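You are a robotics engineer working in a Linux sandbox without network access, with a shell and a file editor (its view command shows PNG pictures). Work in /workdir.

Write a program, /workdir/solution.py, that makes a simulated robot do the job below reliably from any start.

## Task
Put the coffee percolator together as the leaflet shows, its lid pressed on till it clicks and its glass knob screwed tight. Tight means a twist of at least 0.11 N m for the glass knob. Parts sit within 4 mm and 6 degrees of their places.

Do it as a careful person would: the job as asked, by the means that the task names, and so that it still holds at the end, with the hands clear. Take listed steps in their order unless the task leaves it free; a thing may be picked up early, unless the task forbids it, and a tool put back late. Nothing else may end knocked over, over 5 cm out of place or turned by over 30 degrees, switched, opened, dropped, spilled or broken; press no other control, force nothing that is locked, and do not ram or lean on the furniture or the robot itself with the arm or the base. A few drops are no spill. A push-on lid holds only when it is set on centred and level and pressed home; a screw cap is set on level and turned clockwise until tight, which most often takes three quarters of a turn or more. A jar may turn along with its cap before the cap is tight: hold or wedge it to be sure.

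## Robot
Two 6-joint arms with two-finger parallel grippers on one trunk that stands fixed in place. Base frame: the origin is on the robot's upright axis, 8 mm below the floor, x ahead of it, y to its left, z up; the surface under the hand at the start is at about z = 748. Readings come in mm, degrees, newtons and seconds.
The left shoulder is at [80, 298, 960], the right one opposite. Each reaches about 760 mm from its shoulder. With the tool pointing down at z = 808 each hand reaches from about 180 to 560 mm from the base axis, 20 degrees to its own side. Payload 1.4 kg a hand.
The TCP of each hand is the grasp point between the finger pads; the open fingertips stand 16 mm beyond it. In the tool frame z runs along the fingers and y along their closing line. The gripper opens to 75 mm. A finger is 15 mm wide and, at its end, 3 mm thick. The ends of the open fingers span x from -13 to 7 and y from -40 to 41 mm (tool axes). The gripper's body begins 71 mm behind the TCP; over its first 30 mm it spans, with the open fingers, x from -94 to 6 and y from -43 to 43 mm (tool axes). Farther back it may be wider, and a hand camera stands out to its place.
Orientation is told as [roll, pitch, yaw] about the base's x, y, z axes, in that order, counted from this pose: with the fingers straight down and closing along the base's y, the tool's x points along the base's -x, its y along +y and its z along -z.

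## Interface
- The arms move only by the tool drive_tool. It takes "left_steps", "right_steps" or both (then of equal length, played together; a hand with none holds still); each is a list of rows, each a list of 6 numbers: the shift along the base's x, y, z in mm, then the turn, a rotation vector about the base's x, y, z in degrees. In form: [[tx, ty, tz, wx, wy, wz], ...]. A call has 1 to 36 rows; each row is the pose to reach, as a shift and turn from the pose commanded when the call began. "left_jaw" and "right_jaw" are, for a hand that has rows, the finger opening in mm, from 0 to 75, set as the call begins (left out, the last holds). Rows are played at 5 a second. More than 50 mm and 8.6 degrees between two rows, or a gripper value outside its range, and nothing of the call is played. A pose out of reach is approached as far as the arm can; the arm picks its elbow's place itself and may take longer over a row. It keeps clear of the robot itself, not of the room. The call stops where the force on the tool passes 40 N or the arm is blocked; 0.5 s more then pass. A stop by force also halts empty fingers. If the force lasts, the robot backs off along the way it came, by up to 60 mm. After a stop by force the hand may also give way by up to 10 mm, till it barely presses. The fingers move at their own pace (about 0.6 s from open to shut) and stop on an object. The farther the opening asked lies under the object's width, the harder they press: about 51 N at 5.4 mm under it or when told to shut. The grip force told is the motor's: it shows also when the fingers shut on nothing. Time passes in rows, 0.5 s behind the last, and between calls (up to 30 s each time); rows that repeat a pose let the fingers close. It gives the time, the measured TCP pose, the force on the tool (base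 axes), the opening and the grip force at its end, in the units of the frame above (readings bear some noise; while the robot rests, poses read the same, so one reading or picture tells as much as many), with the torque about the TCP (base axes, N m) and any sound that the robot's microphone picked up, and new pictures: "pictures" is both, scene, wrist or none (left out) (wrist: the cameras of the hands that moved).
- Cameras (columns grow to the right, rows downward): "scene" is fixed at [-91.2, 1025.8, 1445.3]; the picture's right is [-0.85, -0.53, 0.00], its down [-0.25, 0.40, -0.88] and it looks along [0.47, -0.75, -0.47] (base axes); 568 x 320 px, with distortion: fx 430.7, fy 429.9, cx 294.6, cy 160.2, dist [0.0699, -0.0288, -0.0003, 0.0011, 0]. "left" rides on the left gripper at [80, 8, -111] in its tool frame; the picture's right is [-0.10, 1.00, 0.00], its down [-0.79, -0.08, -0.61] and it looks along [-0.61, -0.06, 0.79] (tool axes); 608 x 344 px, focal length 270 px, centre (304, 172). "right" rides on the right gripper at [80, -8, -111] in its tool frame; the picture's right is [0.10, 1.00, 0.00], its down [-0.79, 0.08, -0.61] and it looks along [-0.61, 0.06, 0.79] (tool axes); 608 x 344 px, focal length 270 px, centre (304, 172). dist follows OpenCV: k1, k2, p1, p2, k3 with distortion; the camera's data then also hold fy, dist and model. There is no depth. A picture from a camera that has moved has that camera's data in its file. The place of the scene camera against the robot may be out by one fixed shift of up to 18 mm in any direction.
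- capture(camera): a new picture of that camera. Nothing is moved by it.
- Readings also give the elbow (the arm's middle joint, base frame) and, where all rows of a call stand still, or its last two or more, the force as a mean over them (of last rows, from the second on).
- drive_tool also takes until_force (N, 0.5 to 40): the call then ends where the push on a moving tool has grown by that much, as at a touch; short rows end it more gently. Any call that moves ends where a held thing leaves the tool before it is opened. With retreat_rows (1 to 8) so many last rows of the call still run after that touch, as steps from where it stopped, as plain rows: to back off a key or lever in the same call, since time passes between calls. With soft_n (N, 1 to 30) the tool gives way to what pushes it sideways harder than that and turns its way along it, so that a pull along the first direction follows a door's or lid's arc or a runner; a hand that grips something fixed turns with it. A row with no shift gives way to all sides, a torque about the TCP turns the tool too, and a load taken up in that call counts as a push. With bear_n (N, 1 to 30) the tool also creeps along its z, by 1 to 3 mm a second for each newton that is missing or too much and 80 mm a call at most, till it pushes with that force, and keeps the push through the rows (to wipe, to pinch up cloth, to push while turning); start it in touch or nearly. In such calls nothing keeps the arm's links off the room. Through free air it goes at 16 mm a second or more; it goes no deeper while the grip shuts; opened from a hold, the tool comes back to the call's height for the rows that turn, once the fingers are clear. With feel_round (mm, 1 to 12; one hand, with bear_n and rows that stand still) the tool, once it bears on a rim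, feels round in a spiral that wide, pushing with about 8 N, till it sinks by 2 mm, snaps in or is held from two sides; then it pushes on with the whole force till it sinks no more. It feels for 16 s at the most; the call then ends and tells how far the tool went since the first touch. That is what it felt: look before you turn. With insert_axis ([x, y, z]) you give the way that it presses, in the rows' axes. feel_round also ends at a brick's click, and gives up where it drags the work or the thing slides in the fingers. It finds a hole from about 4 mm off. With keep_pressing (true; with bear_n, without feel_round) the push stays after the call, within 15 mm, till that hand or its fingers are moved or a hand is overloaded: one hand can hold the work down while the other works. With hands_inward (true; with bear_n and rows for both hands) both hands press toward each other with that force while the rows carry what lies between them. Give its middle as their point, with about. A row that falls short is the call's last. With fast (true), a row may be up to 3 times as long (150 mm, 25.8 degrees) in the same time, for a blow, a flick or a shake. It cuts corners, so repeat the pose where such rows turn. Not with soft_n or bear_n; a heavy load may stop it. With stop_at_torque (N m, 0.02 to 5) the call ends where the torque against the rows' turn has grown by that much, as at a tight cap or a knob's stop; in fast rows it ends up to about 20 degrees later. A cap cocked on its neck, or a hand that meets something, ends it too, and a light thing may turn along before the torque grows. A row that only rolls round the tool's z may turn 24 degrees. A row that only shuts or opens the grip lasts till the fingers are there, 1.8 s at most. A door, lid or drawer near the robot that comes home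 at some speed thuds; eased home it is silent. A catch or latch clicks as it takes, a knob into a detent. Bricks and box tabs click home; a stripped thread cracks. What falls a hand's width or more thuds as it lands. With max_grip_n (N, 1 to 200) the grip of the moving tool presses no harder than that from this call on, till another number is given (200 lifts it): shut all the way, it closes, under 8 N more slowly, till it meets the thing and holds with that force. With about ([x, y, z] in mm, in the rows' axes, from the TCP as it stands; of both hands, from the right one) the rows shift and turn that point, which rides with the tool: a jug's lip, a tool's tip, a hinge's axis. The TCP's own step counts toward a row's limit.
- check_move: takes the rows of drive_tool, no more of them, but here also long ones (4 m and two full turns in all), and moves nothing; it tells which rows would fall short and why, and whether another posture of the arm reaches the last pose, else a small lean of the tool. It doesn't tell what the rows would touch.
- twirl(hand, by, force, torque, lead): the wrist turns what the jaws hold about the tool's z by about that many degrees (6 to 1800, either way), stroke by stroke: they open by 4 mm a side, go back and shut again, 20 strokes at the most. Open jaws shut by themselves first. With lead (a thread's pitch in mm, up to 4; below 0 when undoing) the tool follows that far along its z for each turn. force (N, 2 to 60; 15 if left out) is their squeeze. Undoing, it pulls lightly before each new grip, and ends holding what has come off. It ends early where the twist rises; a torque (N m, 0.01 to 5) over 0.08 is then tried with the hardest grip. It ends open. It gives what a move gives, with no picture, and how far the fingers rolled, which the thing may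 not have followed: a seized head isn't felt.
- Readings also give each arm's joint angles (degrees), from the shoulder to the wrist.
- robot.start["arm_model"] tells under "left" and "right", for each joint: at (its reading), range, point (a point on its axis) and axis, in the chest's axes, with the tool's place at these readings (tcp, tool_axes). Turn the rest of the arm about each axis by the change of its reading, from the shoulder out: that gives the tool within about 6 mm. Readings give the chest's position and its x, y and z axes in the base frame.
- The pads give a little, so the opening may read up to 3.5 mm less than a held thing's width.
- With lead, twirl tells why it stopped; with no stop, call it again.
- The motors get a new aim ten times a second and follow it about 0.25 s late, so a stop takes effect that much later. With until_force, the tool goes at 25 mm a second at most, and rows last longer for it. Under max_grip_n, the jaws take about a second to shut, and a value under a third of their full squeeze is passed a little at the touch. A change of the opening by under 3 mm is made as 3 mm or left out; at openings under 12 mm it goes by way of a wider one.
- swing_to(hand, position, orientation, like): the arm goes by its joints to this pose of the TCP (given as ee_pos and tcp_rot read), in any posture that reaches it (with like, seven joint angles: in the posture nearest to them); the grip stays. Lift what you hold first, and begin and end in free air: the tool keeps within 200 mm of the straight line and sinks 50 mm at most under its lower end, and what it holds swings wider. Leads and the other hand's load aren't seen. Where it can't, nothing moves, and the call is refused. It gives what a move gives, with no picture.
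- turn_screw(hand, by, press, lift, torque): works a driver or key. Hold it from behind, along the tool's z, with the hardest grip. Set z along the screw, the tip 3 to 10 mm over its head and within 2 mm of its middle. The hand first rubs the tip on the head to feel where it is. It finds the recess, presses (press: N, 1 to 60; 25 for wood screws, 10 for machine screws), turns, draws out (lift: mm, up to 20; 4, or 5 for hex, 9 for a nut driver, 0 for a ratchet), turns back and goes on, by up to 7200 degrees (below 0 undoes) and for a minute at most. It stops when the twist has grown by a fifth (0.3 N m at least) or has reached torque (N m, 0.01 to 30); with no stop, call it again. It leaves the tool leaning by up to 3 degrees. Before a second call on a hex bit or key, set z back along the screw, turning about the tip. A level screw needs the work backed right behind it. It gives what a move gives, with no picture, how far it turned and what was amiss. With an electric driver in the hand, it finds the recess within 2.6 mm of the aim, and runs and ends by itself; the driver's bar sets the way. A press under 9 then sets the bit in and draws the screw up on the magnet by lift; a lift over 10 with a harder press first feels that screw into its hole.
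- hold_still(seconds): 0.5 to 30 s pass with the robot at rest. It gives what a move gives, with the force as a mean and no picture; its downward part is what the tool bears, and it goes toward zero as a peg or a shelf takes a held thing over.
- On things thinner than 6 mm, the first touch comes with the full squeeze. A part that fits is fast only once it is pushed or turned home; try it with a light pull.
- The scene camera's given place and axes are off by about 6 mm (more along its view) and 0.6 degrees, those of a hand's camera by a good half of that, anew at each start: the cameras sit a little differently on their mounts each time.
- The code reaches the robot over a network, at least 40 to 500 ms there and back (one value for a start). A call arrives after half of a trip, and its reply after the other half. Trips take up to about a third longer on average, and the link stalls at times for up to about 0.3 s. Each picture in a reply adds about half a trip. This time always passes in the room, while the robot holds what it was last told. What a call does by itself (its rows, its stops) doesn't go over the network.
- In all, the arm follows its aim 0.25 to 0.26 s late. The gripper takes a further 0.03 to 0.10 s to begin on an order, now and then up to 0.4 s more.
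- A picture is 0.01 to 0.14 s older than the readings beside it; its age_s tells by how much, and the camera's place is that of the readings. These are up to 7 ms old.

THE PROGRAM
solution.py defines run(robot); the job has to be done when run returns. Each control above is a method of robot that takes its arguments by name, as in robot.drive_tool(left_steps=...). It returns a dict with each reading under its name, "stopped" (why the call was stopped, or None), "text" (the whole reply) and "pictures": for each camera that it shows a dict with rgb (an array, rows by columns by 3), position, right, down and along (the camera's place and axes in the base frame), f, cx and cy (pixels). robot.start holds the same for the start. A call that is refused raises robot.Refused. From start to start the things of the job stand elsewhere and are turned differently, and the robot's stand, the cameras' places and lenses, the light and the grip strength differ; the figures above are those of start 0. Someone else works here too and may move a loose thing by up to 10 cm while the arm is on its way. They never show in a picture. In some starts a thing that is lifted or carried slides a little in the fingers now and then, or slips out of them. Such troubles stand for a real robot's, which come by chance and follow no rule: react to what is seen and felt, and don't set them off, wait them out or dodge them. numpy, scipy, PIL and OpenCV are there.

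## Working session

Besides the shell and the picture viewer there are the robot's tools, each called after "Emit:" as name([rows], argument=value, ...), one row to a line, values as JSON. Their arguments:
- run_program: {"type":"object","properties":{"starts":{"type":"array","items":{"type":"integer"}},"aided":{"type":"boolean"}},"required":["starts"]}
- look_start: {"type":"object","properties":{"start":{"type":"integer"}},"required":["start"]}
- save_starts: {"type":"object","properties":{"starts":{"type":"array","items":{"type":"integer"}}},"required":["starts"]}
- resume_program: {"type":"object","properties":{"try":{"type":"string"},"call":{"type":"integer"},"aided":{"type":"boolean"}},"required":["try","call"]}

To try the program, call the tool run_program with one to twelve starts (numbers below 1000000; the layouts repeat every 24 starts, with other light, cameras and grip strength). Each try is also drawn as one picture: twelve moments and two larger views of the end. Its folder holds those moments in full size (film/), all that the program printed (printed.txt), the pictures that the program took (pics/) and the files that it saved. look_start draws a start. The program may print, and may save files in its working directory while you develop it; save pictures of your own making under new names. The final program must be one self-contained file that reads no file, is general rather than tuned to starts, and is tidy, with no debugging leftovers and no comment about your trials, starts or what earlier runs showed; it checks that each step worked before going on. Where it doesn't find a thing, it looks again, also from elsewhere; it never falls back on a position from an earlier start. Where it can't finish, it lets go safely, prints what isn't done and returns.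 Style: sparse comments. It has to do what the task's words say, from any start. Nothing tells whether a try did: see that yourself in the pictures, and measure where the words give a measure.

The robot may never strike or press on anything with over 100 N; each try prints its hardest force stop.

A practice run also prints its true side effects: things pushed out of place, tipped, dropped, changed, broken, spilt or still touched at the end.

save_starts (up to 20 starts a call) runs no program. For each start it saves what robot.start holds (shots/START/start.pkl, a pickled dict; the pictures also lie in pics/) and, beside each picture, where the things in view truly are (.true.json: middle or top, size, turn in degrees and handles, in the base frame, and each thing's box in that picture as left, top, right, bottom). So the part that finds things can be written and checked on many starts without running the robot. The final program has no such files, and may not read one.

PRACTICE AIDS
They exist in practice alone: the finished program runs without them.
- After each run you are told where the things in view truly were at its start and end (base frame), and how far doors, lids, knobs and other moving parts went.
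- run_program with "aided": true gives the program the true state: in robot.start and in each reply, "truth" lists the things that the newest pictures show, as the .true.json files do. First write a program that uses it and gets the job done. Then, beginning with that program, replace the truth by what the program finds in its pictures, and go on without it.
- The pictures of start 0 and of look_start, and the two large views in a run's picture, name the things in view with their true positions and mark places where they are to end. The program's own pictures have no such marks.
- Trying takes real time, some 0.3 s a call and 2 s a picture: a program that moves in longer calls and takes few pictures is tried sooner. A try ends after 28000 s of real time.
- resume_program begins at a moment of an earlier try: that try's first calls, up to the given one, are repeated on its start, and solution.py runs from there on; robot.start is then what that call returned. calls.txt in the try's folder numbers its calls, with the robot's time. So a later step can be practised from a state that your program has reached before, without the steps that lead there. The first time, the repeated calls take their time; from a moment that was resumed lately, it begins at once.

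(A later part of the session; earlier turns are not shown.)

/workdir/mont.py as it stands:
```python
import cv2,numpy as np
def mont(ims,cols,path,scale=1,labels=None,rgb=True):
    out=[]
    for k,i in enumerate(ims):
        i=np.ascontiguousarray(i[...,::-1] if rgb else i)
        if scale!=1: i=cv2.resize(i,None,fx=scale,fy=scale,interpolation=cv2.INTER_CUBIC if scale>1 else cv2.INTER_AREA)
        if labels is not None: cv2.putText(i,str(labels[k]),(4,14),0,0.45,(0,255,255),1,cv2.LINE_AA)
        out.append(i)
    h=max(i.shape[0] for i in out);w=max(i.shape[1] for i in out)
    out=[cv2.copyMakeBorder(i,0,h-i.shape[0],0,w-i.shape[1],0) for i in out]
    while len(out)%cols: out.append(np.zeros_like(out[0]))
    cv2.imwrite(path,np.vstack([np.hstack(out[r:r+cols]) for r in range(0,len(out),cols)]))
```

Emit:
run_program(starts=[506,515], aided=true)

```text
start 506: the program ran to its end; ended at 620 s after 390 calls; force stops 0; side effects: none; picture: runs/056_start506/film.png
truly, at the start (base frame, mm): percolator pot middle [685.0, 36.0, 825.0], turned 9.0 degrees; pump stem middle [752.0, 202.0, 828.0], turned -23.0 degrees; stem spring middle [483.0, -165.0, 760.0], turned -76.0 degrees; coffee basket middle [552.0, 305.0, 770.0], turned -12.0 degrees; mesh filter middle [524.0, 116.0, 766.0], turned -176.0 degrees; spreader plate middle [736.0, -97.0, 757.0], turned -85.0 degrees; seal ring middle [574.0, 205.0, 754.0], turned -93.0 degrees; percolator lid middle [592.0, -117.0, 769.0], turned -83.0 degrees; glass knob middle [546.0, 10.0, 765.0], turned 10.0 degrees; cover thumb nut middle [506.0, 493.0, 756.0], turned -87.0 degrees; cover thumb nut middle [503.0, 568.0, 756.0], turned -87.0 degrees; rubber grommet middle [573.0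, -424.0, 756.0], turned -87.0 degrees; rubber grommet middle [576.0, -476.0, 756.0], turned -87.0 degrees; burner thumb nut middle [578.0, -532.0, 756.0], turned -87.0 degrees
truly, at the end (base frame, mm): percolator pot middle [493.0, 419.0, 825.0], turned 65.0 degrees; pump stem middle [486.0, 407.0, 832.0], turned -2.0 degrees; coffee basket middle [487.0, 406.0, 860.0], turned -21.0 degrees; mesh filter middle [486.0, 406.0, 859.0], turned -147.0 degrees; spreader plate middle [736.0, -97.0, 757.0], turned -85.0 degrees; seal ring middle [574.0, 205.0, 754.0], turned -93.0 degrees; percolator lid middle [529.0, -102.0, 769.0], turned -83.0 degrees; glass knob middle [546.0, 10.0, 765.0], turned 10.0 degrees; cover thumb nut middle [506.0, 493.0, 756.0], turned -87.0 degrees; rubber grommet middle [573.0, -424.0, 756.0], turned -87.0 degrees; cover thumb nut middle [503.0, 568.0, 756.0], turned -87.0 degrees; rubber grommet middle [576.0, -476.0, 756.0], turned -87.0 degrees
Setback: the lid is not where it was
Setback: the fingers missed the stem
Setback: the fingers missed the stem
Setback: the fingers missed the stem
Setback: the fingers missed the stem
Not fitted: plate, lid, seal ring, knob

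start 515: the program ran to its end; ended at 377 s after 203 calls; force stops 0; side effects: none; picture: runs/056_start515/film.png
truly, at the start (base frame, mm): percolator pot middle [686.0, 99.0, 823.0], turned 171.0 degrees; pump stem middle [496.0, 118.0, 827.0], turned 65.0 degrees; stem spring middle [796.0, 273.0, 758.0], turned 68.0 degrees; coffee basket middle [626.0, 249.0, 768.0], turned -108.0 degrees; mesh filter middle [472.0, 308.0, 765.0], turned 27.0 degrees; spreader plate middle [761.0, -61.0, 755.0], turned 127.0 degrees; seal ring middle [616.0, -89.0, 752.0], turned -107.0 degrees; percolator lid middle [470.0, -79.0, 767.0], turned 88.0 degrees; glass knob middle [483.0, 29.0, 764.0], turned 77.0 degrees; rubber grommet middle [523.0, -423.0, 755.0], turned -88.0 degrees; rubber grommet middle [524.0, -475.0, 755.0], turned -88.0 degrees; burner thumb nut middle [526.0, -532.0, 754.0], turned -88.0 degrees; large burner cap middle [607.0, -409.0, 752.0], turned -88.0 degrees; large flame ring middle [605.0, -498.0, 753.0], turned -88.0 degrees; large burner head middle [608.0, -586.0, 759.0], turned -88.0 degrees
truly, at the end (base frame, mm): percolator pot middle [590.0, 94.0, 823.0], turned 133.0 degrees; pump stem middle [597.0, 85.0, 831.0], turned 67.0 degrees; stem spring middle [796.0, 273.0, 758.0], turned 68.0 degrees; coffee basket middle [626.0, 249.0, 768.0], turned -108.0 degrees; mesh filter middle [472.0, 308.0, 765.0], turned 27.0 degrees; spreader plate middle [761.0, -61.0, 755.0], turned 127.0 degrees; seal ring middle [616.0, -89.0, 752.0], turned -107.0 degrees; percolator lid middle [470.0, -79.0, 767.0], turned 88.0 degrees; glass knob middle [483.0, 29.0, 764.0], turned 77.0 degrees; rubber grommet middle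 [523.0, -423.0, 755.0], turned -88.0 degrees; rubber grommet middle [524.0, -475.0, 755.0], turned -88.0 degrees; large burner cap middle [607.0, -409.0, 752.0], turned -88.0 degrees; large flame ring middle [605.0, -498.0, 753.0], turned -88.0 degrees; panel cover middle [644.0, 445.0, 780.0], turned 2.0 degrees
Setback: the spring is out of reach
Setback: the spring is out of reach
Setback: the spring is out of reach
Setback: the spring is out of reach
Setback: the spring is out of reach
Not fitted: spring, basket, filter, plate, lid, seal ring, knob
```

```bash
cd /workdir && grep -vE "^#[0-9#]+ (pick|held)" runs/056_start506/log.txt | cut -c1-190 | head -150
```

```text
  find pot 0.46 [671.57  31.84 747.09] 0.78
  find lid 0.65 [ 590.77 -118.32  746.75] 0.83
  find filter 0.74 [524.   114.57 746.7 ] 0.82
  find seal ring 0.54 [573.83 203.68 746.04] 0.89
  find basket 0.67 [552.14 304.41 746.46] 0.78
  find plate 0.65 [735.09 -97.64 746.33] 0.85
  find stem 0.44 [750.68 199.93 747.17] 0.81
  find knob 0.41 [546.26   8.8  747.45] 0.8
  find spring 0.65 [ 483.53 -166.92  747.43] 0.8
table 747.45 handle 9 ([685.0, 36.0, 825.0], [750.0, 900.0], 'yaw', 9.0, 'tilt', 0)
== ck 28 pot 38.8
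rearrange? pot 756.02 2.71
pot left cost 2.71 pitch 51.0 h 128 t 38.8
 grip 4.5 59.3
 stand 488.5 [490.   410.   761.45] 50.97 3
#3 confirm [(0.81, 415)] [-4.98 -4.04  2.93] ([493.0, 419.0, 825.0], [750.0, 900.0], 'yaw', 65.0, 'tilt', 0)
== ck 49 stem 88.0
stem left cost 28.36 pitch 54.0 h 128 t 88.0
 grip 6.8 47.2
== ck 83 over pot 135.1
== ck 98 settle 152.2
#10#11 seat stem [3.3 0.6 3.4] t0.1 [(0.79, 132), (0.51, 22)] T[0.6 0.1 4. ] t0 
 grip 6.5 51.6
#12#13 seat stem [0.5 0.2 4.6] t0.1 [(0.81, 140), (0.55, 22)] T[-1.4  0.1  4. ] t0 
== ck 117 spring 179.4
spring left cost 18.8 pitch 36.0 h 9 t 179.4
 grip 13.3 15.1
== ck 129 over pot 211.2
== ck 165 settle 242.6
#30#31 seat stem [1.1 0.4 4.1] t0.1 [(0.79, 137), (0.48, 22)] T[-1.4  0.1  4. ] t0 
== ck 170 basket 249.1
basket left cost 0.92 pitch 24.0 h 18 t 249.1
 grip 13.8 34.1
== ck 181 over pot 274.6
== ck 194 settle 287.6
#40#41 seat bask [-1.6  1.4 93.2] t0.6 [(0.86, 333), (0.81, 72)] T[-1.4  1.1 90. ] t0 
== ck 199 filter 293.7
filter left cost 0.0 pitch 24.0 h 13 t 293.7
 grip 20.5 27.3
== ck 209 over pot 320.5
== ck 227 settle 336.8
#54#55 seat filt [-2.5 -0.1 93.7] t0.7 [(0.71, 342), (0.74, 37)] T[-2.4  0.1 93. ] t0 
#56#57 stem stem [1.2 0.8 4. ] t0.0 [(0.69, 24), (0.76, 22)] T[-1.4  0.1  4. ] t0 
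== ck 232 plate 343.1
rearrange? lid 1331.2 0.35
lid right cost 0.35 pitch 27.0 h 22 t 343.1
SETBACK the lid is not where it was
  find pot 0.23 [488.17 404.96 747.46] 0.75
  find lid 0.65 [ 528.6  -103.84  747.67] 0.81
  find seal ring 0.49 [574.25 203.06 747.77] 0.9
  find plate 0.69 [735.16 -98.52 747.76] 0.86
  find knob 0.36 [546.26   8.02 748.31] 0.82
table 748.34 handle 72 ([493.0, 419.0, 825.0], [750.0, 900.0], 'yaw', 65.0, 'tilt', 0)
== ck 260 plate 390.6
#59#60 seat filt [-1.9  0.1 92.2] t0.5 [(0.79, 170), (0.85, 19)] T[-2.4  0.1 93. ] t0 
#61#62 stem stem [4.1 1.2 4.1] t0.0 [(0.77, 22), (0.79, 22)] T[-1.4  0.1  4. ] t0 
 grip 0.0 31.0
SETBACK the fingers missed the stem
  find pot 0.22 [489.09 405.09 748.39] 0.79
  find lid 0.64 [ 528.31 -103.18  748.36] 0.83
  find seal ring 0.49 [574.21 203.39 748.46] 0.89
  find plate 0.67 [734.42 -98.17 748.44] 0.86
  find knob 0.37 [545.94   8.29 748.85] 0.8
table 748.95 handle 72 ([493.0, 419.0, 825.0], [750.0, 900.0], 'yaw', 65.0, 'tilt', 0)
== ck 299 plate 457.7
#63#64 seat filt [-1.  -0.4 91.6] t0.4 [(0.72, 189), (0.81, 24)] T[-1.4 -0.9 92. ] t0 
#65#66 stem stem [4.7 0.9 4.1] t0.0 [(0.69, 24), (0.79, 22)] T[-1.4  0.1  4. ] t0 
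 grip 0.0 14.3
SETBACK the fingers missed the stem
  find pot 0.21 [488.3  404.48 748.9 ] 0.74
  find lid 0.63 [ 528.37 -103.92  748.97] 0.82
  find seal ring 0.56 [574.22 203.19 748.96] 0.9
  find plate 0.67 [734.85 -98.87 748.94] 0.86
  find knob 0.32 [546.1    8.33 749.04] 0.81
table 749.12 handle 69 ([493.0, 419.0, 825.0], [750.0, 900.0], 'yaw', 65.0, 'tilt', 0)
== ck 338 plate 521.7
#67#68 seat filt [-0.7 -0.5 91.6] t0.5 [(0.74, 200), (0.83, 20)] T[-1.4 -0.9 92. ] t0 
#69#70 stem stem [4.3 0.4 4. ] t0.0 [(0.65, 23), (0.81, 22)] T[-1.4  0.1  4. ] t0 
 grip 0.0 11.9
SETBACK the fingers missed the stem
  find pot 0.22 [488.78 404.69 749.08] 0.77
  find lid 0.64 [ 527.8  -103.35  749.19] 0.85
  find seal ring 0.5 [573.95 202.94 749.03] 0.91
  find plate 0.73 [733.89 -98.29 749.07] 0.86
  find knob 0.37 [545.55   8.21 749.21] 0.8
table 749.27 handle 72 ([493.0, 419.0, 825.0], [750.0, 900.0], 'yaw', 65.0, 'tilt', 0)
== ck 376 plate 587.9
#71#72 seat filt [-0.9  0.4 91.7] t0.4 [(0.75, 189), (0.89, 19)] T[-1.4  0.1 92. ] t0 
#73#74 stem stem [4.6 0.7 4.4] t0.0 [(0.8, 24), (0.81, 22)] T[-1.4  0.1  4. ] t0 
 grip 0.0 27.5
SETBACK the fingers missed the stem
END ['stem', 'spring', 'basket', 'filter'] 619.6 390
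```

```bash
cd /workdir && grep -vE "^#[0-9#]+ (pick|held)" runs/056_start515/log.txt | cut -c1-190 | head -50
```

```text
  find pot 0.45 [699.64  96.48 747.53] 0.69
  find lid 0.68 [470.22 -78.01 746.83] 0.77
  find filter 0.72 [472.89 309.3  746.44] 0.79
  find seal ring 0.55 [617.69 -88.06 745.79] 0.82
  find basket 0.73 [627.83 251.38 745.93] 0.67
  find plate 0.63 [761.35 -59.29 746.02] 0.73
  find stem 0.59 [497.1  118.01 747.39] 0.7
  find knob 0.47 [483.76  28.83 747.69] 0.69
  find spring 0.28 [797.48 274.04 747.69] 0.6
table 747.7 handle 174 ([686.0, 99.0, 823.0], [748.0, 898.0], 'yaw', 171.0, 'tilt', 0)
== ck 28 pot 37.4
rearrange? pot 972.93 3.24
pot left cost 3.24 pitch 52.5 h 128 t 37.4
 grip 4.8 58.7
 stand 657.09 [600.   90.  761.7] -36.06 1
#3 confirm [(0.8, 429)] [ 1.47 -1.17  3.51] ([590.0, 94.0, 823.0], [748.0, 898.0], 'yaw', 133.0, 'tilt', 0)
== ck 53 stem 86.8
stem left cost 3.56 pitch 54.0 h 128 t 86.8
 grip 6.6 48.6
== ck 62 over pot 106.3
== ck 72 settle 117.4
#8#9 seat stem [ 0.  -0.   3.9] t0.0 [(0.68, 42), (0.85, 26)] T[-2.1  0.7  4. ] t0 
== ck 77 spring 123.5
SETBACK the spring is out of reach
  find pot 0.45 [600.46  85.07 747.69] 0.69
  find lid 0.66 [471.17 -77.94 746.95] 0.76
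  find filter 0.7 [472.69 308.71 747.27] 0.78
  find seal ring 0.59 [617.21 -88.52 747.04] 0.81
  find basket 0.71 [627.51 250.44 747.16] 0.65
  find plate 0.61 [760.89 -60.05 747.25] 0.82
  find knob 0.48 [483.53  28.91 747.5 ] 0.68
  find spring 0.28 [796.   274.14 747.44] 0.56
table 747.46 handle 132 ([590.0, 94.0, 823.0], [748.0, 898.0], 'yaw', 133.0, 'tilt', 0)
 inspect [0 0 0 0 0 0 0] ([796.0, 273.0, 758.0], [748.0, 768.0], 'yaw', 68.0, 'tilt', 0)
== ck 103 spring 163.3
#10#11 seat stem [-0.8  0.3  3.5] t0.0 [(0.59, 44), (0.81, 26)] T[-2.1  0.7  4. ] t0 
SETBACK the spring is out of reach
  find pot 0.44 [600.13  85.95 747.37] 0.7
  find lid 0.71 [471.05 -77.71 746.99] 0.78
  find filter 0.72 [473.26 308.87 747.31] 0.78
  find seal ring 0.57 [617.18 -88.77 747.09] 0.8
  find basket 0.62 [627.01 250.2  747.29] 0.69
  find plate 0.58 [760.3  -60.2  747.33] 0.76
  find knob 0.52 [483.67  28.86 747.59] 0.68
  find spring 0.22 [796.32 273.22 747.61] 0.51
  fallen? knob 0.47 0.68 [483.  29. 756.] -168
  fallen? knob 0.47 0.68 [483.  29. 757.] -176
  fallen? knob 0.47 0.68 [483.  29. 756.] -178
  fallen? knob 0.24 0.68 [560. 145. 765.] 38
  fallen? knob 0.26 0.68 [560. 152. 767.] -155
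```

View /workdir/runs/056_start506/film.png

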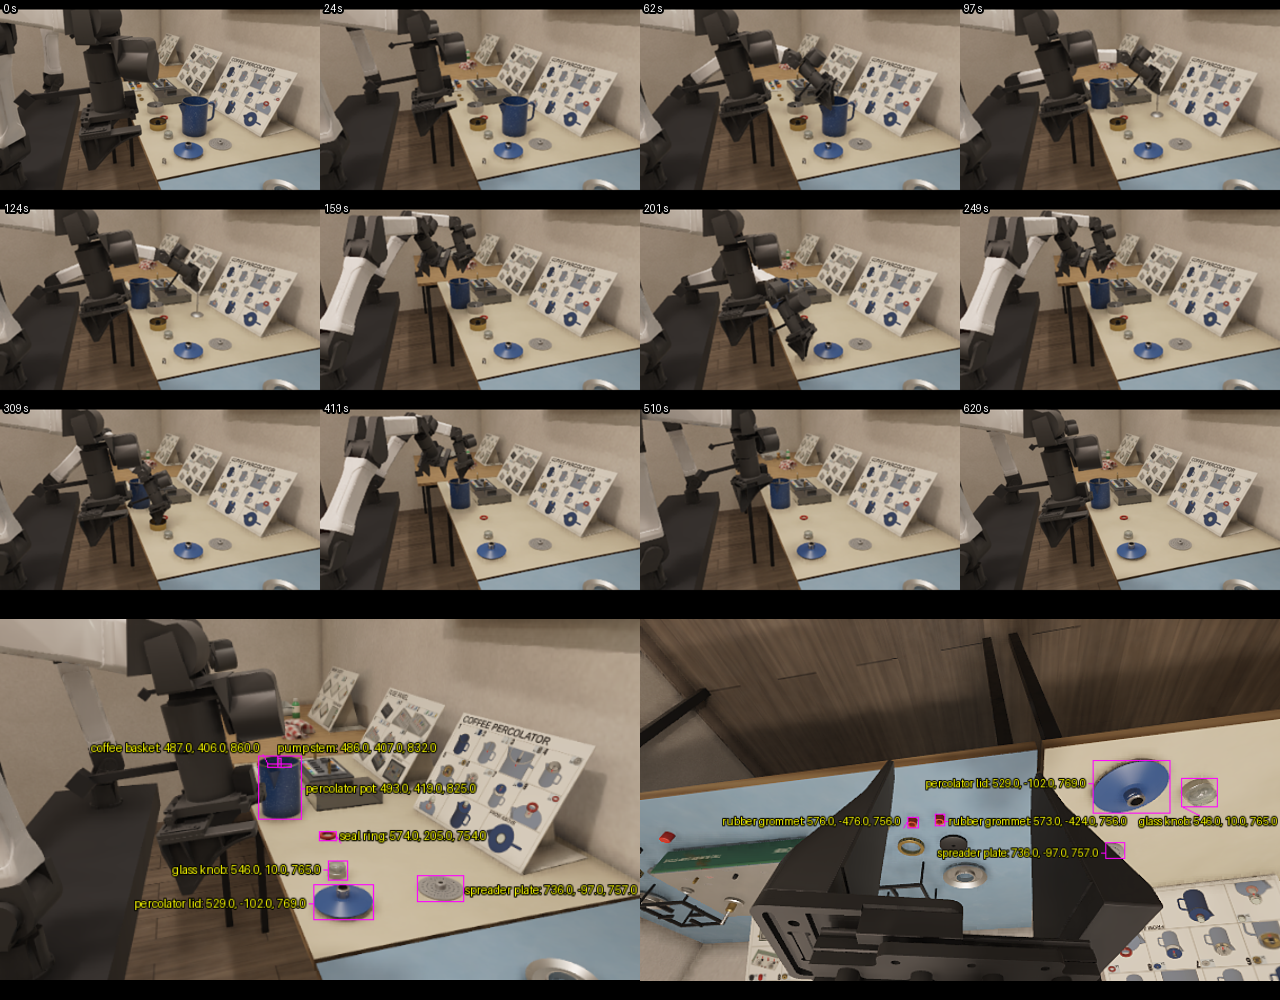

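```bash
cd /workdir; cat dev/layouts.py; echo -----; cat dev/plan_test.py; echo -----; cat dev/fv.py; echo -----; cat dev/lib.py; ls dev; ls shots | tr '\n' ' '; ls runs/055_start506
```

```text
import json,glob,os,numpy as np,pickle
names=['percolator pot','pump stem','stem spring','coffee basket','mesh filter','spreader plate','seal ring','percolator lid','glass knob']
def lay(s):
    T={}
    for c in ['scene','left','right']:
        for t in json.load(open(f'/workdir/shots/{s}/pics/000_{c}.true.json'))['things']: T[t['name']]=t
    return T
S=sorted(int(os.path.basename(d)) for d in glob.glob('/workdir/shots/*'))
if __name__=='__main__':
  for s in S:
    T=lay(s);B=lay(s%24)
    n=[k for k in names if k in T and k in B]
    a=np.array([complex(*B[k]['centre'][:2]) for k in n]);b=np.array([complex(*T[k]['centre'][:2]) for k in n])
    r=((b-b.mean())*np.conj(a-a.mean())).sum();r/=abs(r)
    d={k.split()[-1]:min(abs(complex(*T[k]['centre'][:2])-complex(60,y)) for y in(300,-300)) for k in names if k in T}
    print(s,'rot %.0f res %.0f'%(np.angle(r,1),abs(b-b.mean()-r*(a-a.mean())).max()),'pot',round(d['pot']),{k:round(v) for k,v in d.items() if v>640 and k!='pot'})
-----
from dev.lib import *
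from dev.layouts import lay,S
from multiprocessing import Pool
def make(s):
    st=pickle.load(open(f'/workdir/shots/{s}/start.pkl','rb'))
    sc=Scene([Limb(h,st) for h in('left','right')]);T=lay(s)
    for n,t in T.items():
        if n in NAMES: sc.things[NAMES[n]]=Thing(NAMES[n],pose(tfoot(t,NAMES[n])))
    sc.table=T['percolator pot']['foot_top_z'][0];sc.handle=T['percolator pot']['yaw']
    P=sc.places(CELL);F=np.array([t.foot for t in sc.things.values()])
    hull=cv2.convexHull(F[:,:2].astype('f4'))
    bare=np.array([cv2.pointPolygonTest(hull,(float(p[0]),float(p[1])),True)>-110 for p in P])&(P[:,0]>270)
    for n,t in T.items():
        if n not in NAMES and 'size' in t and 'centre' in t:
            x=apply(inv(pose(t['centre'],(0,0,t.get('yaw',0)))),P);bare&=~(abs(x[:,:2])<np.array(t['size'][:2])/2+5).all(1)
    sc.bare=bare.reshape(sc.bare.shape);sc.map_table([])
    return sc
def shift_plan(sc,shape):
    th=sc.things[shape];ol=Outlook(sc,shape)
    c,g=best_grasp(grasps(sc,shape,th.foot),shape,sc.posts([shape]))
    if g is None: return None
    Z=inv(g.X)@pose(th.foot,(0,0,bearing(g.X[:3,1])-90));del sc.things[shape]
    c2,poses,turn=stand_for(sc,ol,g.arm,shifted(g.X,14*UP),Z);sc.things[shape]=th
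    if poses is None: return None
    foot=(poses[-1]@Z)[:3,3]-14*UP
    return c,g,c2,foot,turn,(ol.cost(th.foot) if shape is POT else 0)
def one(s):
    sc=make(s);t0=time.time();out=f'{s:3d} '
    r=shift_plan(sc,POT)
    if r is None: out+='POT?? '
    else:
        c,g,c2,foot,turn,here=r
        out+=f'pot {here:.0f}>{c:.0f}+{c2:.0f} {g.arm.name[0]}{PITCHES[g.pitch]:.0f} {foot[:2].round().astype(int)} '
        if here>c2+10+c/2: sc.things[POT]=Thing(POT,pose(foot));sc.handle+=turn
        else: out+='stay '
    t1=time.time()
    for shape in PARTS:
        if shape not in sc.things: continue
        pf=sc.things[POT].foot
        c,g=best_grasp(grasps(sc,shape,sc.things[shape].foot),shape,sc.posts([shape]),pf)
        out+='|'+shape.name[:2]
        if c>RELAY_COST+15:
            r=shift_plan(sc,shape)
            if r is None: out+=' UNREACH'
            elif r[0]+r[2]+RELAY_COST/2<c:
                out+=f' R({c:.0f}>{r[0]:.0f}{r[1].arm.name[0]}{PITCHES[r[1].pitch]:.0f}+{r[2]:.0f})';sc.things[shape]=Thing(shape,pose(r[3]))
                c,g=best_grasp(grasps(sc,shape,sc.things[shape].foot),shape,sc.posts([shape]),pf)
        th=sc.things.pop(shape)
        if g:
            Z=inv(g.X)@pose(th.foot,(0,0,bearing(g.X[:3,1])-90))
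            goal=pose(pf+(max(HANDLING[shape].meets,STEM_TIP)+30)*UP,(0,0,bearing(pf-g.arm.root)))@inv(Z)
            w=route(sc,g.arm,shifted(g.X,12*UP),goal,np.vstack([hand_points(30),apply(Z,shape.hull)]))[0]
            out+=f' {c:.0f}{g.arm.name[0]}{PITCHES[g.pitch]:.0f}'+(f' W{w:.0f}' if w>30 else '')
        sc.crown=[(0,14,180 if shape in(LID,RING) else 161)]
    return out+' %.1f+%.1fs'%(t1-t0,time.time()-t1)
if __name__=='__main__':
    ss=[int(a) for a in sys.argv[1:]] or [*range(24),50,51,52,57,59,61,62,64,67,69,81,86,129]
    with Pool(2) as p:
        for l in p.imap(one,ss): print(l,flush=True)
-----
from dev.lib import *
def data(run):
    C=cks(run);c0=[c for c in C if c[1]=='dropped'][-1];c1=[c for c in C if c[1]=='surveyed'][-1]
    job=replay(run,c0[0],c0[2]);sc=job.scene
    R=[r for r in job.body.robot.replies if c0[2]<r['clock']<=c1[2]][:12]
    A={a.name:a for a in job.arms}
    V=[View(r,A[list(r['pictures'])[0]],job.other(A[list(r['pictures'])[0]])) for r in R]
    T={NAMES[t['name']]:t for r in R for t in r['truth'] if t['name'] in NAMES}
    return job,V,T
if __name__=='__main__':
    ims=[]
    for run in sys.argv[1:]:
        job,V,T=data(run);p=np.array(T[STEM]['centre']);print([t['centre'] for r in job.body.robot.replies[:13] for t in r['truth'] if t['name']=='pump stem'])
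        V=[v for v in V if v.clear[v.index(v.pixels(p))]][:6];row=[[],[]]
        for v in V+V[:6-len(V)]:
            w=int(260*270/norm(v.X[:3,3]-p));c=tuple(map(float,v.pixels(p)))
            row[0].append(cv2.resize(cv2.getRectSubPix(v.rgb,(w,w),c),(200,200)))
            L=np.dstack([v.layers[GREY],v.layers[TABLE],v.layers[WIRE]]).astype('u1')*2
            row[1].append(cv2.resize(cv2.getRectSubPix(L,(w,w),c),(200,200)))
        ims+=row[0]+row[1]
    mont(ims,6,'/workdir/pics/m.png')
-----
import os
os.environ['OPENBLAS_NUM_THREADS']='1'
import glob,pickle,sys,time
sys.path.insert(0,'/workdir')
from mont import mont
for _f in sorted(glob.glob('/workdir/mod/*.py')): exec(compile(open(_f).read(),_f,'exec'))
cv2.setNumThreads(1)
np.set_printoptions(precision=2,suppress=True,linewidth=190)
NAMES={'percolator pot':POT,'pump stem':STEM,'stem spring':SPRING,'coffee basket':BASKET,'mesh filter':FILTER,'spreader plate':PLATE,'percolator lid':LID,'seal ring':RING,'glass knob':KNOB}
def truths(replies):
    T={}
    for r in replies:
        for t in r.get('truth') or []:
            if t['name'] in NAMES:
                s=NAMES[t['name']];T[s]=pose(np.r_[t['centre'][:2],t['foot_top_z'][0]]-direction(t['yaw'])*12*(s is POT),(0,0,t['yaw']))
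    return T
def draw(v,things,scale=1,gamma=1):
    im=cv2.resize((255*(v.rgb/255)**gamma).astype('u1'),None,fx=scale,fy=scale,interpolation=cv2.INTER_CUBIC)
    for t in things:
        Z=inv(v.X)@t.X;eye=inv(Z)[:3,3];P,_=t.shape.edges(eye,4*norm(eye)/v.f/scale**.5);x=apply(Z,P);uv=v.project(x);ok=v.clear[v.index(uv)]&(x[:,2]>20)
        for o in things:
            if o is not t: I=inv(o.X)@t.X;ok&=~o.shape.hides(apply(I,P),apply(I,eye))
        for q in (uv[ok]+.5)*scale-.5: cv2.circle(im,tuple(np.round(q*4).astype(int)),2,(0,255,0),-1,cv2.LINE_AA,2)
    return im
def log(*a): pass
def say(*a): print(*[round(float(x),2) if isinstance(x,float) else x for x in a])
def load(run):
    f=open(sorted(glob.glob(f'/workdir/runs/{run}/log.pkl'))[-1],'rb');L=[]
    try:
        while 1: L.append(pickle.load(f))
    except (EOFError,pickle.UnpicklingError): return L
def views_of(run):
    V=[]
    L=[l for l in load(run) if l[0]=='view']
    first={h:[l for l in L if l[1]==h][0][2] for h in('left','right')}
    for l in L:
        A=[Limb(h,first[h]) for h in('left','right')]
        for a,s in zip(A,l[3]): a.errors,a.mount,a.table_tint=s
        k=l[1]=='right';v=View(l[2],A[k],A[1-k]);v.table=l[4];v.reply=l[2];v.clock=l[2]['clock']
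        v.T={NAMES[t['name']]:t for t in l[2].get('truth') or [] if t['name'] in NAMES};V.append(v)
    return V
def tfoot(t,s): return np.r_[t['centre'][:2],t['foot_top_z'][0]]-direction(t['yaw'])*13*(s is POT)
def rzmap(pairs,R,Z0,Z1,step=.25,arc=100,scale=3):
    rs=np.arange(1,R,step);zs=np.arange(Z1,Z0,-step);M=np.zeros((len(zs),len(rs)));N=M+1e-9
    for v,t in pairs:
        Z=inv(v.X)@t.X;eye=inv(Z)[:3,3]
        gx,gy=(cv2.Sobel(v.image,-1,*o,scale=1/8)/v.light[...,None] for o in((1,0),(0,1)))
        for a in bearing(eye)+np.linspace(-arc,arc,41):
            P=rs[None,:,None]*direction(a)+zs[:,None,None]*UP
            uv=v.project(apply(Z,P));n=unit(v.project(apply(Z,P+.1*direction(a+90)))-uv)
            g=[cv2.remap(x,uv.astype('f4'),None,cv2.INTER_CUBIC) for x in(gx,gy)]
            e=norm(g[0]*n[...,1:]-g[1]*n[...,:1],axis=2)-1.5*norm(g[0]*n[...,:1]+g[1]*n[...,1:],axis=2)
            ok=v.clear[v.index(uv)];M+=np.sign(e)*np.sqrt(abs(e))*ok;N=N+ok
    M=M/(N+5);im=cv2.applyColorMap((np.clip(M/M.max(),0,1)**1.5*255).astype('u1'),cv2.COLORMAP_INFERNO)[...,::-1]
    im=np.ascontiguousarray(cv2.resize(im,None,fx=scale,fy=scale));k=scale/step
    for z in range(int(Z0//5+1)*5,int(Z1),5): cv2.putText(im,str(z),(6,int((Z1-z)*k)+4),0,.35,(255,255,255));cv2.line(im,(0,int((Z1-z)*k)),(5,int((Z1-z)*k)),(255,255,255))
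    for r in range(5,int(R),5): cv2.putText(im,str(r),(int((r-1)*k)-5,16),0,.35,(255,255,255));cv2.line(im,(int((r-1)*k),0),(int((r-1)*k),5),(255,255,255))
    cv2.polylines(im,[np.array([((r-1)*k+1,(Z1-z)*k+1) for r,z in pairs[0][1].shape.profile]).astype('i4')],True,(0,255,255))
    return im
def pot_in(v,closed=False,cover=()):
    f=tfoot(v.T[POT],POT);p=Thing(CLOSED_POT if closed else POT,pose(f),(3,3,3,.4,.4,1),False,150)
    seek([v],p,cover);S=fit([v],[p],0,cover,slack=.01)
    return p,quality(S,p),p.top-150*UP-f
def true_thing(v,s,d=0): return Thing(s,pose(np.array(v.T[s]['centre'])-s.height/2*UP+d),(.3,.3,.3,2,2,1),False,s.height/2)
class FakeRobot:
    Refused=KeyError
    def __init__(s,replies): s.replies=list(replies);s.start=s.replies[0]
    def capture(s,camera):
        r=s.replies.pop(0);assert camera in r['pictures'];return r
def called(*a): pass
def show(*a): pass
def report(*a): LAST[:]=a
def checkpoint(*a): pass
def qs(found): return [(round(float(s.quality),2),s.count) for s in found]
LAST=[]
def cks(run):
    out=[]
    for line in open(f'/workdir/runs/{run}/log.txt'):
        if line.startswith('== ck'):
            w=line.split();out.append((int(w[2]),' '.join(w[3:-1]),float(w[-1])))
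    return out
_LOGS={}
def replay(run,call,clock):
    if run not in _LOGS: _LOGS.clear();_LOGS[run]=[l for l in load(run) if l[0]=='view']
    L=_LOGS[run]
    R=[l[2] for l in L if l[2]['clock']>=clock] or [L[-1][2]]
    body=Body(FakeRobot(R))
    class U(pickle.Unpickler):
        def persistent_load(s,k): return body if k=='BODY' else globals()[{'_A':'Assembler'}.get(k,k)]
    return U(open(f'/workdir/runs/{run}/ck_{call}.pkl','rb')).load()
def true_rel(reply,shape):
    T={NAMES[t['name']]:t for t in reply.get('truth') or [] if t['name'] in NAMES}
    if POT not in T or shape not in T: return None
    f=lambda t:np.r_[t['centre'][:2],t['foot_top_z'][0]]
    return f(T[shape])-f(T[POT])+13.3*direction(T[POT]['yaw']),T[shape]['tilt']
a.py
b.py
bias.py
detect_test.py
drop.py
e0.py
e1.py
e2.py
e3.py
e4.py
e5.py
e6.py
e7.py
e8.py
ed.py
errfit.py
errfit2.py
errfit3.py
fd.py
fine.py
fp.py
fv.py
head.py
helix.py
lag.py
lay.py
layouts.py
lib.py
mkds.py
mkds2.py
old_job.txt
picks.py
plan_draw.py
plan_test.py
r15.py
raw.py
res.py
ringonly.py
seatstat.py
sh.py
sp.py
spring.py
springset.py
stop.py
strip.py
t1.py
taps.py
truecam.py
unused.py
x6.py
zz.py
0 1 10 100 105 107 11 112 114 12 129 13 14 15 153 16 17 177 18 19 2 20 201 21 22 225 23 249 273 297 3 321 345 369 393 4 417 48 49 5 50 51 52 53 54 55 56 57 58 59 6 60 61 62 63 64 65 66 67 68 69 7 70 71 75 76 77 8 81 83 86 88 9 90 92 99 calls.txt
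film
film.png
pics
printed.txt
solution.py
```

```bash
cd /workdir && ls runs/055_start506/pics | head -5; df -h . | tail -1; python3 dev/layouts.py | awk '{print}' | cut -c1-110; for d in runs/*/ck_28.pkl; do echo $d; done | sed 's/runs.//;s/.ck_28.pkl//' | awk -F'_start' '{printf "%s:%s(%d) ",$1,$2,$2%24}'
```

```text
000_left.json
000_left.png
000_right.json
000_right.png
000_scene.json
/dev/vda        252G   24G   58G  29% /
0 rot -0 res 0 pot 467 {'basket': 672}
1 rot -0 res 0 pot 594 {}
2 rot -0 res 0 pot 590 {}
3 rot -0 res 0 pot 599 {'stem': 717, 'plate': 679}
4 rot -0 res 0 pot 643 {'stem': 744, 'plate': 672}
5 rot 0 res 0 pot 461 {'stem': 674, 'ring': 669}
6 rot 0 res 0 pot 568 {}
7 rot 0 res 0 pot 559 {}
8 rot 0 res 0 pot 594 {}
9 rot 0 res 0 pot 665 {'spring': 679, 'plate': 815, 'lid': 715}
10 rot 0 res 0 pot 541 {'stem': 664}
11 rot -0 res 0 pot 568 {'spring': 683}
12 rot -0 res 0 pot 505 {}
13 rot -0 res 0 pot 611 {}
14 rot 0 res 0 pot 689 {'plate': 664}
15 rot -0 res 0 pot 570 {}
16 rot -0 res 0 pot 660 {'plate': 739}
17 rot -0 res 0 pot 495 {'stem': 658, 'basket': 649}
18 rot 0 res 0 pot 460 {'basket': 642}
19 rot -0 res 0 pot 560 {'stem': 643}
20 rot 0 res 0 pot 664 {'stem': 699}
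21 rot 0 res 0 pot 405 {}
22 rot -0 res 0 pot 553 {}
23 rot -0 res 0 pot 500 {'stem': 645}
48 rot -0 res 0 pot 467 {'basket': 672}
49 rot -0 res 0 pot 594 {}
50 rot -0 res 1 pot 486 {}
51 rot -0 res 1 pot 554 {'stem': 668}
52 rot 0 res 1 pot 600 {'stem': 695}
53 rot 0 res 0 pot 461 {'stem': 674, 'ring': 669}
54 rot 0 res 0 pot 568 {}
55 rot 0 res 0 pot 559 {}
56 rot 0 res 0 pot 594 {}
57 rot -45 res 1 pot 555 {'spring': 717}
58 rot 0 res 0 pot 541 {'stem': 664}
59 rot 0 res 1 pot 632 {'spring': 714, 'plate': 662}
60 rot -0 res 1 pot 505 {}
61 rot 0 res 1 pot 567 {}
62 rot -0 res 1 pot 531 {}
63 rot -0 res 0 pot 570 {}
64 rot -0 res 1 pot 617 {'plate': 689}
65 rot -0 res 0 pot 495 {'stem': 658, 'basket': 649}
66 rot 0 res 0 pot 460 {'basket': 642}
67 rot 0 res 1 pot 627 {'stem': 686, 'plate': 652}
68 rot 0 res 0 pot 664 {'stem': 699}
69 rot -0 res 1 pot 542 {'spring': 696, 'ring': 663}
70 rot -0 res 0 pot 553 {}
71 rot -0 res 0 pot 500 {'stem': 645}
75 rot -0 res 0 pot 599 {'stem': 717, 'plate': 679}
76 rot 0 res 1 pot 600 {'stem': 695}
77 rot 0 res 0 pot 461 {'stem': 674, 'ring': 669}
81 rot -45 res 1 pot 558 {'spring': 686}
83 rot 0 res 1 pot 632 {'spring': 714, 'plate': 662}
86 rot 0 res 1 pot 578 {}
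88 rot -0 res 1 pot 617 {'plate': 689}
90 rot 0 res 0 pot 460 {'basket': 642}
92 rot 0 res 0 pot 664 {'stem': 699}
99 rot -0 res 0 pot 599 {'stem': 717, 'plate': 679}
100 rot -0 res 0 pot 643 {'stem': 744, 'plate': 672}
105 rot -45 res 1 pot 555 {'spring': 717}
107 rot 0 res 1 pot 632 {'spring': 714, 'plate': 662}
112 rot -0 res 1 pot 617 {'plate': 689}
114 rot 0 res 0 pot 460 {'basket': 642}
129 rot 0 res 1 pot 453 {}
153 rot -45 res 1 pot 555 {'spring': 717}
177 rot 0 res 0 pot 665 {'spring': 679, 'plate': 815, 'lid': 715}
201 rot -45 res 1 pot 555 {'spring': 717}
225 rot -45 res 1 pot 558 {'spring': 686}
249 rot 0 res 1 pot 453 {}
273 rot 0 res 1 pot 454 {}
297 rot -45 res 1 pot 555 {'spring': 717}
321 rot 0 res 1 pot 453 {}
345 rot 0 res 1 pot 453 {}
369 rot -45 res 1 pot 555 {'spring': 717}
393 rot -45 res 1 pot 558 {'spring': 686}
417 rot 0 res 1 pot 594 {'plate': 746, 'lid': 648}
026:8(8) 027:22(22) 027:5(5) 027:8(8) 029:22(22) 029:5(5) 029:8(8) 031:16(16) 031:20(20) 031:3(3) 031:4(4) 031:59(11) 031:61(13) 031:64(16) 031:69(21) 035:16(16) 035:20(20) 035:22(22) 035:3(3) 035:4(4) 035:59(11) 035:61(13) 035:69(21) 038:10(10) 038:11(11) 038:12(12) 038:14(14) 038:3(3) 038:4(4) 038:59(11) 038:69(21) 040:12(12) 040:17(17) 040:18(18) 040:19(19) 040:23(23) 040:59(11) 040:6(6) 040:7(7) 046:241(1) 046:243(3) 046:249(9) 046:253(13) 046:254(14) 046:255(15) 046:260(20) 046:261(21) 046:417(9) 047:12(12) 047:17(17) 047:23(23) 047:241(1) 049:249(9) 049:276(12) 049:277(13) 049:278(14) 049:279(15) 049:280(16) 049:281(17) 049:282(18) 049:283(19) 049:284(20) 049:285(21) 049:286(22) 050:284(20) 050:287(23) 050:288(0) 050:289(1) 050:290(2) 050:291(3) 050:292(4) 050:293(5) 050:294(6) 050:295(7) 050:296(8) 050:299(11) 056:506(2) 056:515(11) 
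```

Emit:
save_starts(starts=[1008,1009,1010,1011,1012,1013,1014,1015,1016,1017,1018,1019,1020,1021,1022,1023,1024,1025,506,515])

```text
shots/1008: start.pkl, pics/000_scene.true.json, pics/000_right.true.json, pics/000_left.true.json
shots/1009: start.pkl, pics/000_scene.true.json, pics/000_right.true.json, pics/000_left.true.json
shots/1010: start.pkl, pics/000_scene.true.json, pics/000_right.true.json, pics/000_left.true.json
shots/1011: start.pkl, pics/000_scene.true.json, pics/000_right.true.json, pics/000_left.true.json
shots/1012: start.pkl, pics/000_scene.true.json, pics/000_right.true.json, pics/000_left.true.json
shots/1013: start.pkl, pics/000_scene.true.json, pics/000_right.true.json, pics/000_left.true.json
shots/1014: start.pkl, pics/000_scene.true.json, pics/000_right.true.json, pics/000_left.true.json
shots/1015: start.pkl, pics/000_scene.true.json, pics/000_right.true.json, pics/000_left.true.json
shots/1016: start.pkl, pics/000_scene.true.json, pics/000_right.true.json, pics/000_left.true.json
shots/1017: start.pkl, pics/000_scene.true.json, pics/000_right.true.json, pics/000_left.true.json
shots/1018: start.pkl, pics/000_scene.true.json, pics/000_right.true.json, pics/000_left.true.json
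shots/1019: start.pkl, pics/000_scene.true.json, pics/000_right.true.json, pics/000_left.true.json
shots/1020: start.pkl, pics/000_scene.true.json, pics/000_right.true.json, pics/000_left.true.json
shots/1021: start.pkl, pics/000_scene.true.json, pics/000_right.true.json, pics/000_left.true.json
shots/1022: start.pkl, pics/000_scene.true.json, pics/000_right.true.json, pics/000_left.true.json
shots/1023: start.pkl, pics/000_scene.true.json, pics/000_right.true.json, pics/000_left.true.json
shots/1024: start.pkl, pics/000_scene.true.json, pics/000_right.true.json, pics/000_left.true.json
shots/1025: start.pkl, pics/000_scene.true.json, pics/000_right.true.json, pics/000_left.true.json
shots/506: start.pkl, pics/000_scene.true.json, pics/000_right.true.json, pics/000_left.true.json
shots/515: start.pkl, pics/000_scene.true.json, pics/000_right.true.json, pics/000_left.true.json
```

Emit:
save_starts(starts=[1026,1027,1028,1029,1030,1031,1032,1033,1034,1035,1036,1037,1038,1039,1040,1041,1042,1043,1044,1045])

```text
shots/1026: start.pkl, pics/000_scene.true.json, pics/000_right.true.json, pics/000_left.true.json
shots/1027: start.pkl, pics/000_scene.true.json, pics/000_right.true.json, pics/000_left.true.json
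shots/1028: start.pkl, pics/000_scene.true.json, pics/000_right.true.json, pics/000_left.true.json
shots/1029: start.pkl, pics/000_scene.true.json, pics/000_right.true.json, pics/000_left.true.json
shots/1030: start.pkl, pics/000_scene.true.json, pics/000_right.true.json, pics/000_left.true.json
shots/1031: start.pkl, pics/000_scene.true.json, pics/000_right.true.json, pics/000_left.true.json
shots/1032: start.pkl, pics/000_scene.true.json, pics/000_right.true.json, pics/000_left.true.json
shots/1033: start.pkl, pics/000_scene.true.json, pics/000_right.true.json, pics/000_left.true.json
shots/1034: start.pkl, pics/000_scene.true.json, pics/000_right.true.json, pics/000_left.true.json
shots/1035: start.pkl, pics/000_scene.true.json, pics/000_right.true.json, pics/000_left.true.json
shots/1036: start.pkl, pics/000_scene.true.json, pics/000_right.true.json, pics/000_left.true.json
shots/1037: start.pkl, pics/000_scene.true.json, pics/000_right.true.json, pics/000_left.true.json
shots/1038: start.pkl, pics/000_scene.true.json, pics/000_right.true.json, pics/000_left.true.json
shots/1039: start.pkl, pics/000_scene.true.json, pics/000_right.true.json, pics/000_left.true.json
shots/1040: start.pkl, pics/000_scene.true.json, pics/000_right.true.json, pics/000_left.true.json
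shots/1041: start.pkl, pics/000_scene.true.json, pics/000_right.true.json, pics/000_left.true.json
shots/1042: start.pkl, pics/000_scene.true.json, pics/000_right.true.json, pics/000_left.true.json
shots/1043: start.pkl, pics/000_scene.true.json, pics/000_right.true.json, pics/000_left.true.json
shots/1044: start.pkl, pics/000_scene.true.json, pics/000_right.true.json, pics/000_left.true.json
shots/1045: start.pkl, pics/000_scene.true.json, pics/000_right.true.json, pics/000_left.true.json
```

Emit:
save_starts(starts=[1046,1047,1048,1049,1050,1051,1052,1053,1054,1055,1056,1057,1058,1059,1060,1061,1062,1063,1064,1065])

```text
shots/1046: start.pkl, pics/000_scene.true.json, pics/000_right.true.json, pics/000_left.true.json
shots/1047: start.pkl, pics/000_scene.true.json, pics/000_right.true.json, pics/000_left.true.json
shots/1048: start.pkl, pics/000_scene.true.json, pics/000_right.true.json, pics/000_left.true.json
shots/1049: start.pkl, pics/000_scene.true.json, pics/000_right.true.json, pics/000_left.true.json
shots/1050: start.pkl, pics/000_scene.true.json, pics/000_right.true.json, pics/000_left.true.json
shots/1051: start.pkl, pics/000_scene.true.json, pics/000_right.true.json, pics/000_left.true.json
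shots/1052: start.pkl, pics/000_scene.true.json, pics/000_right.true.json, pics/000_left.true.json
shots/1053: start.pkl, pics/000_scene.true.json, pics/000_right.true.json, pics/000_left.true.json
shots/1054: start.pkl, pics/000_scene.true.json, pics/000_right.true.json, pics/000_left.true.json
shots/1055: start.pkl, pics/000_scene.true.json, pics/000_right.true.json, pics/000_left.true.json
shots/1056: start.pkl, pics/000_scene.true.json, pics/000_right.true.json, pics/000_left.true.json
shots/1057: start.pkl, pics/000_scene.true.json, pics/000_right.true.json, pics/000_left.true.json
shots/1058: start.pkl, pics/000_scene.true.json, pics/000_right.true.json, pics/000_left.true.json
shots/1059: start.pkl, pics/000_scene.true.json, pics/000_right.true.json, pics/000_left.true.json
shots/1060: start.pkl, pics/000_scene.true.json, pics/000_right.true.json, pics/000_left.true.json
shots/1061: start.pkl, pics/000_scene.true.json, pics/000_right.true.json, pics/000_left.true.json
shots/1062: start.pkl, pics/000_scene.true.json, pics/000_right.true.json, pics/000_left.true.json
shots/1063: start.pkl, pics/000_scene.true.json, pics/000_right.true.json, pics/000_left.true.json
shots/1064: start.pkl, pics/000_scene.true.json, pics/000_right.true.json, pics/000_left.true.json
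shots/1065: start.pkl, pics/000_scene.true.json, pics/000_right.true.json, pics/000_left.true.json
```

Emit:
save_starts(starts=[1066,1067,1068,1069,1070,1071,1072,1073,1074,1075,1076,1077,1078,1079,1080,1081,1082,1083,1084,1085])

```text
shots/1066: start.pkl, pics/000_scene.true.json, pics/000_right.true.json, pics/000_left.true.json
shots/1067: start.pkl, pics/000_scene.true.json, pics/000_right.true.json, pics/000_left.true.json
shots/1068: start.pkl, pics/000_scene.true.json, pics/000_right.true.json, pics/000_left.true.json
shots/1069: start.pkl, pics/000_scene.true.json, pics/000_right.true.json, pics/000_left.true.json
shots/1070: start.pkl, pics/000_scene.true.json, pics/000_right.true.json, pics/000_left.true.json
shots/1071: start.pkl, pics/000_scene.true.json, pics/000_right.true.json, pics/000_left.true.json
shots/1072: start.pkl, pics/000_scene.true.json, pics/000_right.true.json, pics/000_left.true.json
shots/1073: start.pkl, pics/000_scene.true.json, pics/000_right.true.json, pics/000_left.true.json
shots/1074: start.pkl, pics/000_scene.true.json, pics/000_right.true.json, pics/000_left.true.json
shots/1075: start.pkl, pics/000_scene.true.json, pics/000_right.true.json, pics/000_left.true.json
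shots/1076: start.pkl, pics/000_scene.true.json, pics/000_right.true.json, pics/000_left.true.json
shots/1077: start.pkl, pics/000_scene.true.json, pics/000_right.true.json, pics/000_left.true.json
shots/1078: start.pkl, pics/000_scene.true.json, pics/000_right.true.json, pics/000_left.true.json
shots/1079: start.pkl, pics/000_scene.true.json, pics/000_right.true.json, pics/000_left.true.json
shots/1080: start.pkl, pics/000_scene.true.json, pics/000_right.true.json, pics/000_left.true.json
shots/1081: start.pkl, pics/000_scene.true.json, pics/000_right.true.json, pics/000_left.true.json
shots/1082: start.pkl, pics/000_scene.true.json, pics/000_right.true.json, pics/000_left.true.json
shots/1083: start.pkl, pics/000_scene.true.json, pics/000_right.true.json, pics/000_left.true.json
shots/1084: start.pkl, pics/000_scene.true.json, pics/000_right.true.json, pics/000_left.true.json
shots/1085: start.pkl, pics/000_scene.true.json, pics/000_right.true.json, pics/000_left.true.json
```

Emit:
save_starts(starts=[1086,1087,1088,1089,1090,1091,1092,1093,1094,1095,1096,1097,1098,1099,1100,1101,1102,1103,1104,1105])

```text
shots/1086: start.pkl, pics/000_scene.true.json, pics/000_right.true.json, pics/000_left.true.json
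shots/1087: start.pkl, pics/000_scene.true.json, pics/000_right.true.json, pics/000_left.true.json
shots/1088: start.pkl, pics/000_scene.true.json, pics/000_right.true.json, pics/000_left.true.json
shots/1089: start.pkl, pics/000_scene.true.json, pics/000_right.true.json, pics/000_left.true.json
shots/1090: start.pkl, pics/000_scene.true.json, pics/000_right.true.json, pics/000_left.true.json
shots/1091: start.pkl, pics/000_scene.true.json, pics/000_right.true.json, pics/000_left.true.json
shots/1092: start.pkl, pics/000_scene.true.json, pics/000_right.true.json, pics/000_left.true.json
shots/1093: start.pkl, pics/000_scene.true.json, pics/000_right.true.json, pics/000_left.true.json
shots/1094: start.pkl, pics/000_scene.true.json, pics/000_right.true.json, pics/000_left.true.json
shots/1095: start.pkl, pics/000_scene.true.json, pics/000_right.true.json, pics/000_left.true.json
shots/1096: start.pkl, pics/000_scene.true.json, pics/000_right.true.json, pics/000_left.true.json
shots/1097: start.pkl, pics/000_scene.true.json, pics/000_right.true.json, pics/000_left.true.json
shots/1098: start.pkl, pics/000_scene.true.json, pics/000_right.true.json, pics/000_left.true.json
shots/1099: start.pkl, pics/000_scene.true.json, pics/000_right.true.json, pics/000_left.true.json
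shots/1100: start.pkl, pics/000_scene.true.json, pics/000_right.true.json, pics/000_left.true.json
shots/1101: start.pkl, pics/000_scene.true.json, pics/000_right.true.json, pics/000_left.true.json
shots/1102: start.pkl, pics/000_scene.true.json, pics/000_right.true.json, pics/000_left.true.json
shots/1103: start.pkl, pics/000_scene.true.json, pics/000_right.true.json, pics/000_left.true.json
shots/1104: start.pkl, pics/000_scene.true.json, pics/000_right.true.json, pics/000_left.true.json
shots/1105: start.pkl, pics/000_scene.true.json, pics/000_right.true.json, pics/000_left.true.json
```

Emit:
save_starts(starts=[1106,1107,1108,1109,1110,1111,1112,1113,1114,1115,1116,1117,1118,1119,1120,1121,1122,1123,1124,1125])

```text
shots/1106: start.pkl, pics/000_scene.true.json, pics/000_right.true.json, pics/000_left.true.json
shots/1107: start.pkl, pics/000_scene.true.json, pics/000_right.true.json, pics/000_left.true.json
shots/1108: start.pkl, pics/000_scene.true.json, pics/000_right.true.json, pics/000_left.true.json
shots/1109: start.pkl, pics/000_scene.true.json, pics/000_right.true.json, pics/000_left.true.json
shots/1110: start.pkl, pics/000_scene.true.json, pics/000_right.true.json, pics/000_left.true.json
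shots/1111: start.pkl, pics/000_scene.true.json, pics/000_right.true.json, pics/000_left.true.json
shots/1112: start.pkl, pics/000_scene.true.json, pics/000_right.true.json, pics/000_left.true.json
shots/1113: start.pkl, pics/000_scene.true.json, pics/000_right.true.json, pics/000_left.true.json
shots/1114: start.pkl, pics/000_scene.true.json, pics/000_right.true.json, pics/000_left.true.json
shots/1115: start.pkl, pics/000_scene.true.json, pics/000_right.true.json, pics/000_left.true.json
shots/1116: start.pkl, pics/000_scene.true.json, pics/000_right.true.json, pics/000_left.true.json
shots/1117: start.pkl, pics/000_scene.true.json, pics/000_right.true.json, pics/000_left.true.json
shots/1118: start.pkl, pics/000_scene.true.json, pics/000_right.true.json, pics/000_left.true.json
shots/1119: start.pkl, pics/000_scene.true.json, pics/000_right.true.json, pics/000_left.true.json
shots/1120: start.pkl, pics/000_scene.true.json, pics/000_right.true.json, pics/000_left.true.json
shots/1121: start.pkl, pics/000_scene.true.json, pics/000_right.true.json, pics/000_left.true.json
shots/1122: start.pkl, pics/000_scene.true.json, pics/000_right.true.json, pics/000_left.true.json
shots/1123: start.pkl, pics/000_scene.true.json, pics/000_right.true.json, pics/000_left.true.json
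shots/1124: start.pkl, pics/000_scene.true.json, pics/000_right.true.json, pics/000_left.true.json
shots/1125: start.pkl, pics/000_scene.true.json, pics/000_right.true.json, pics/000_left.true.json
```

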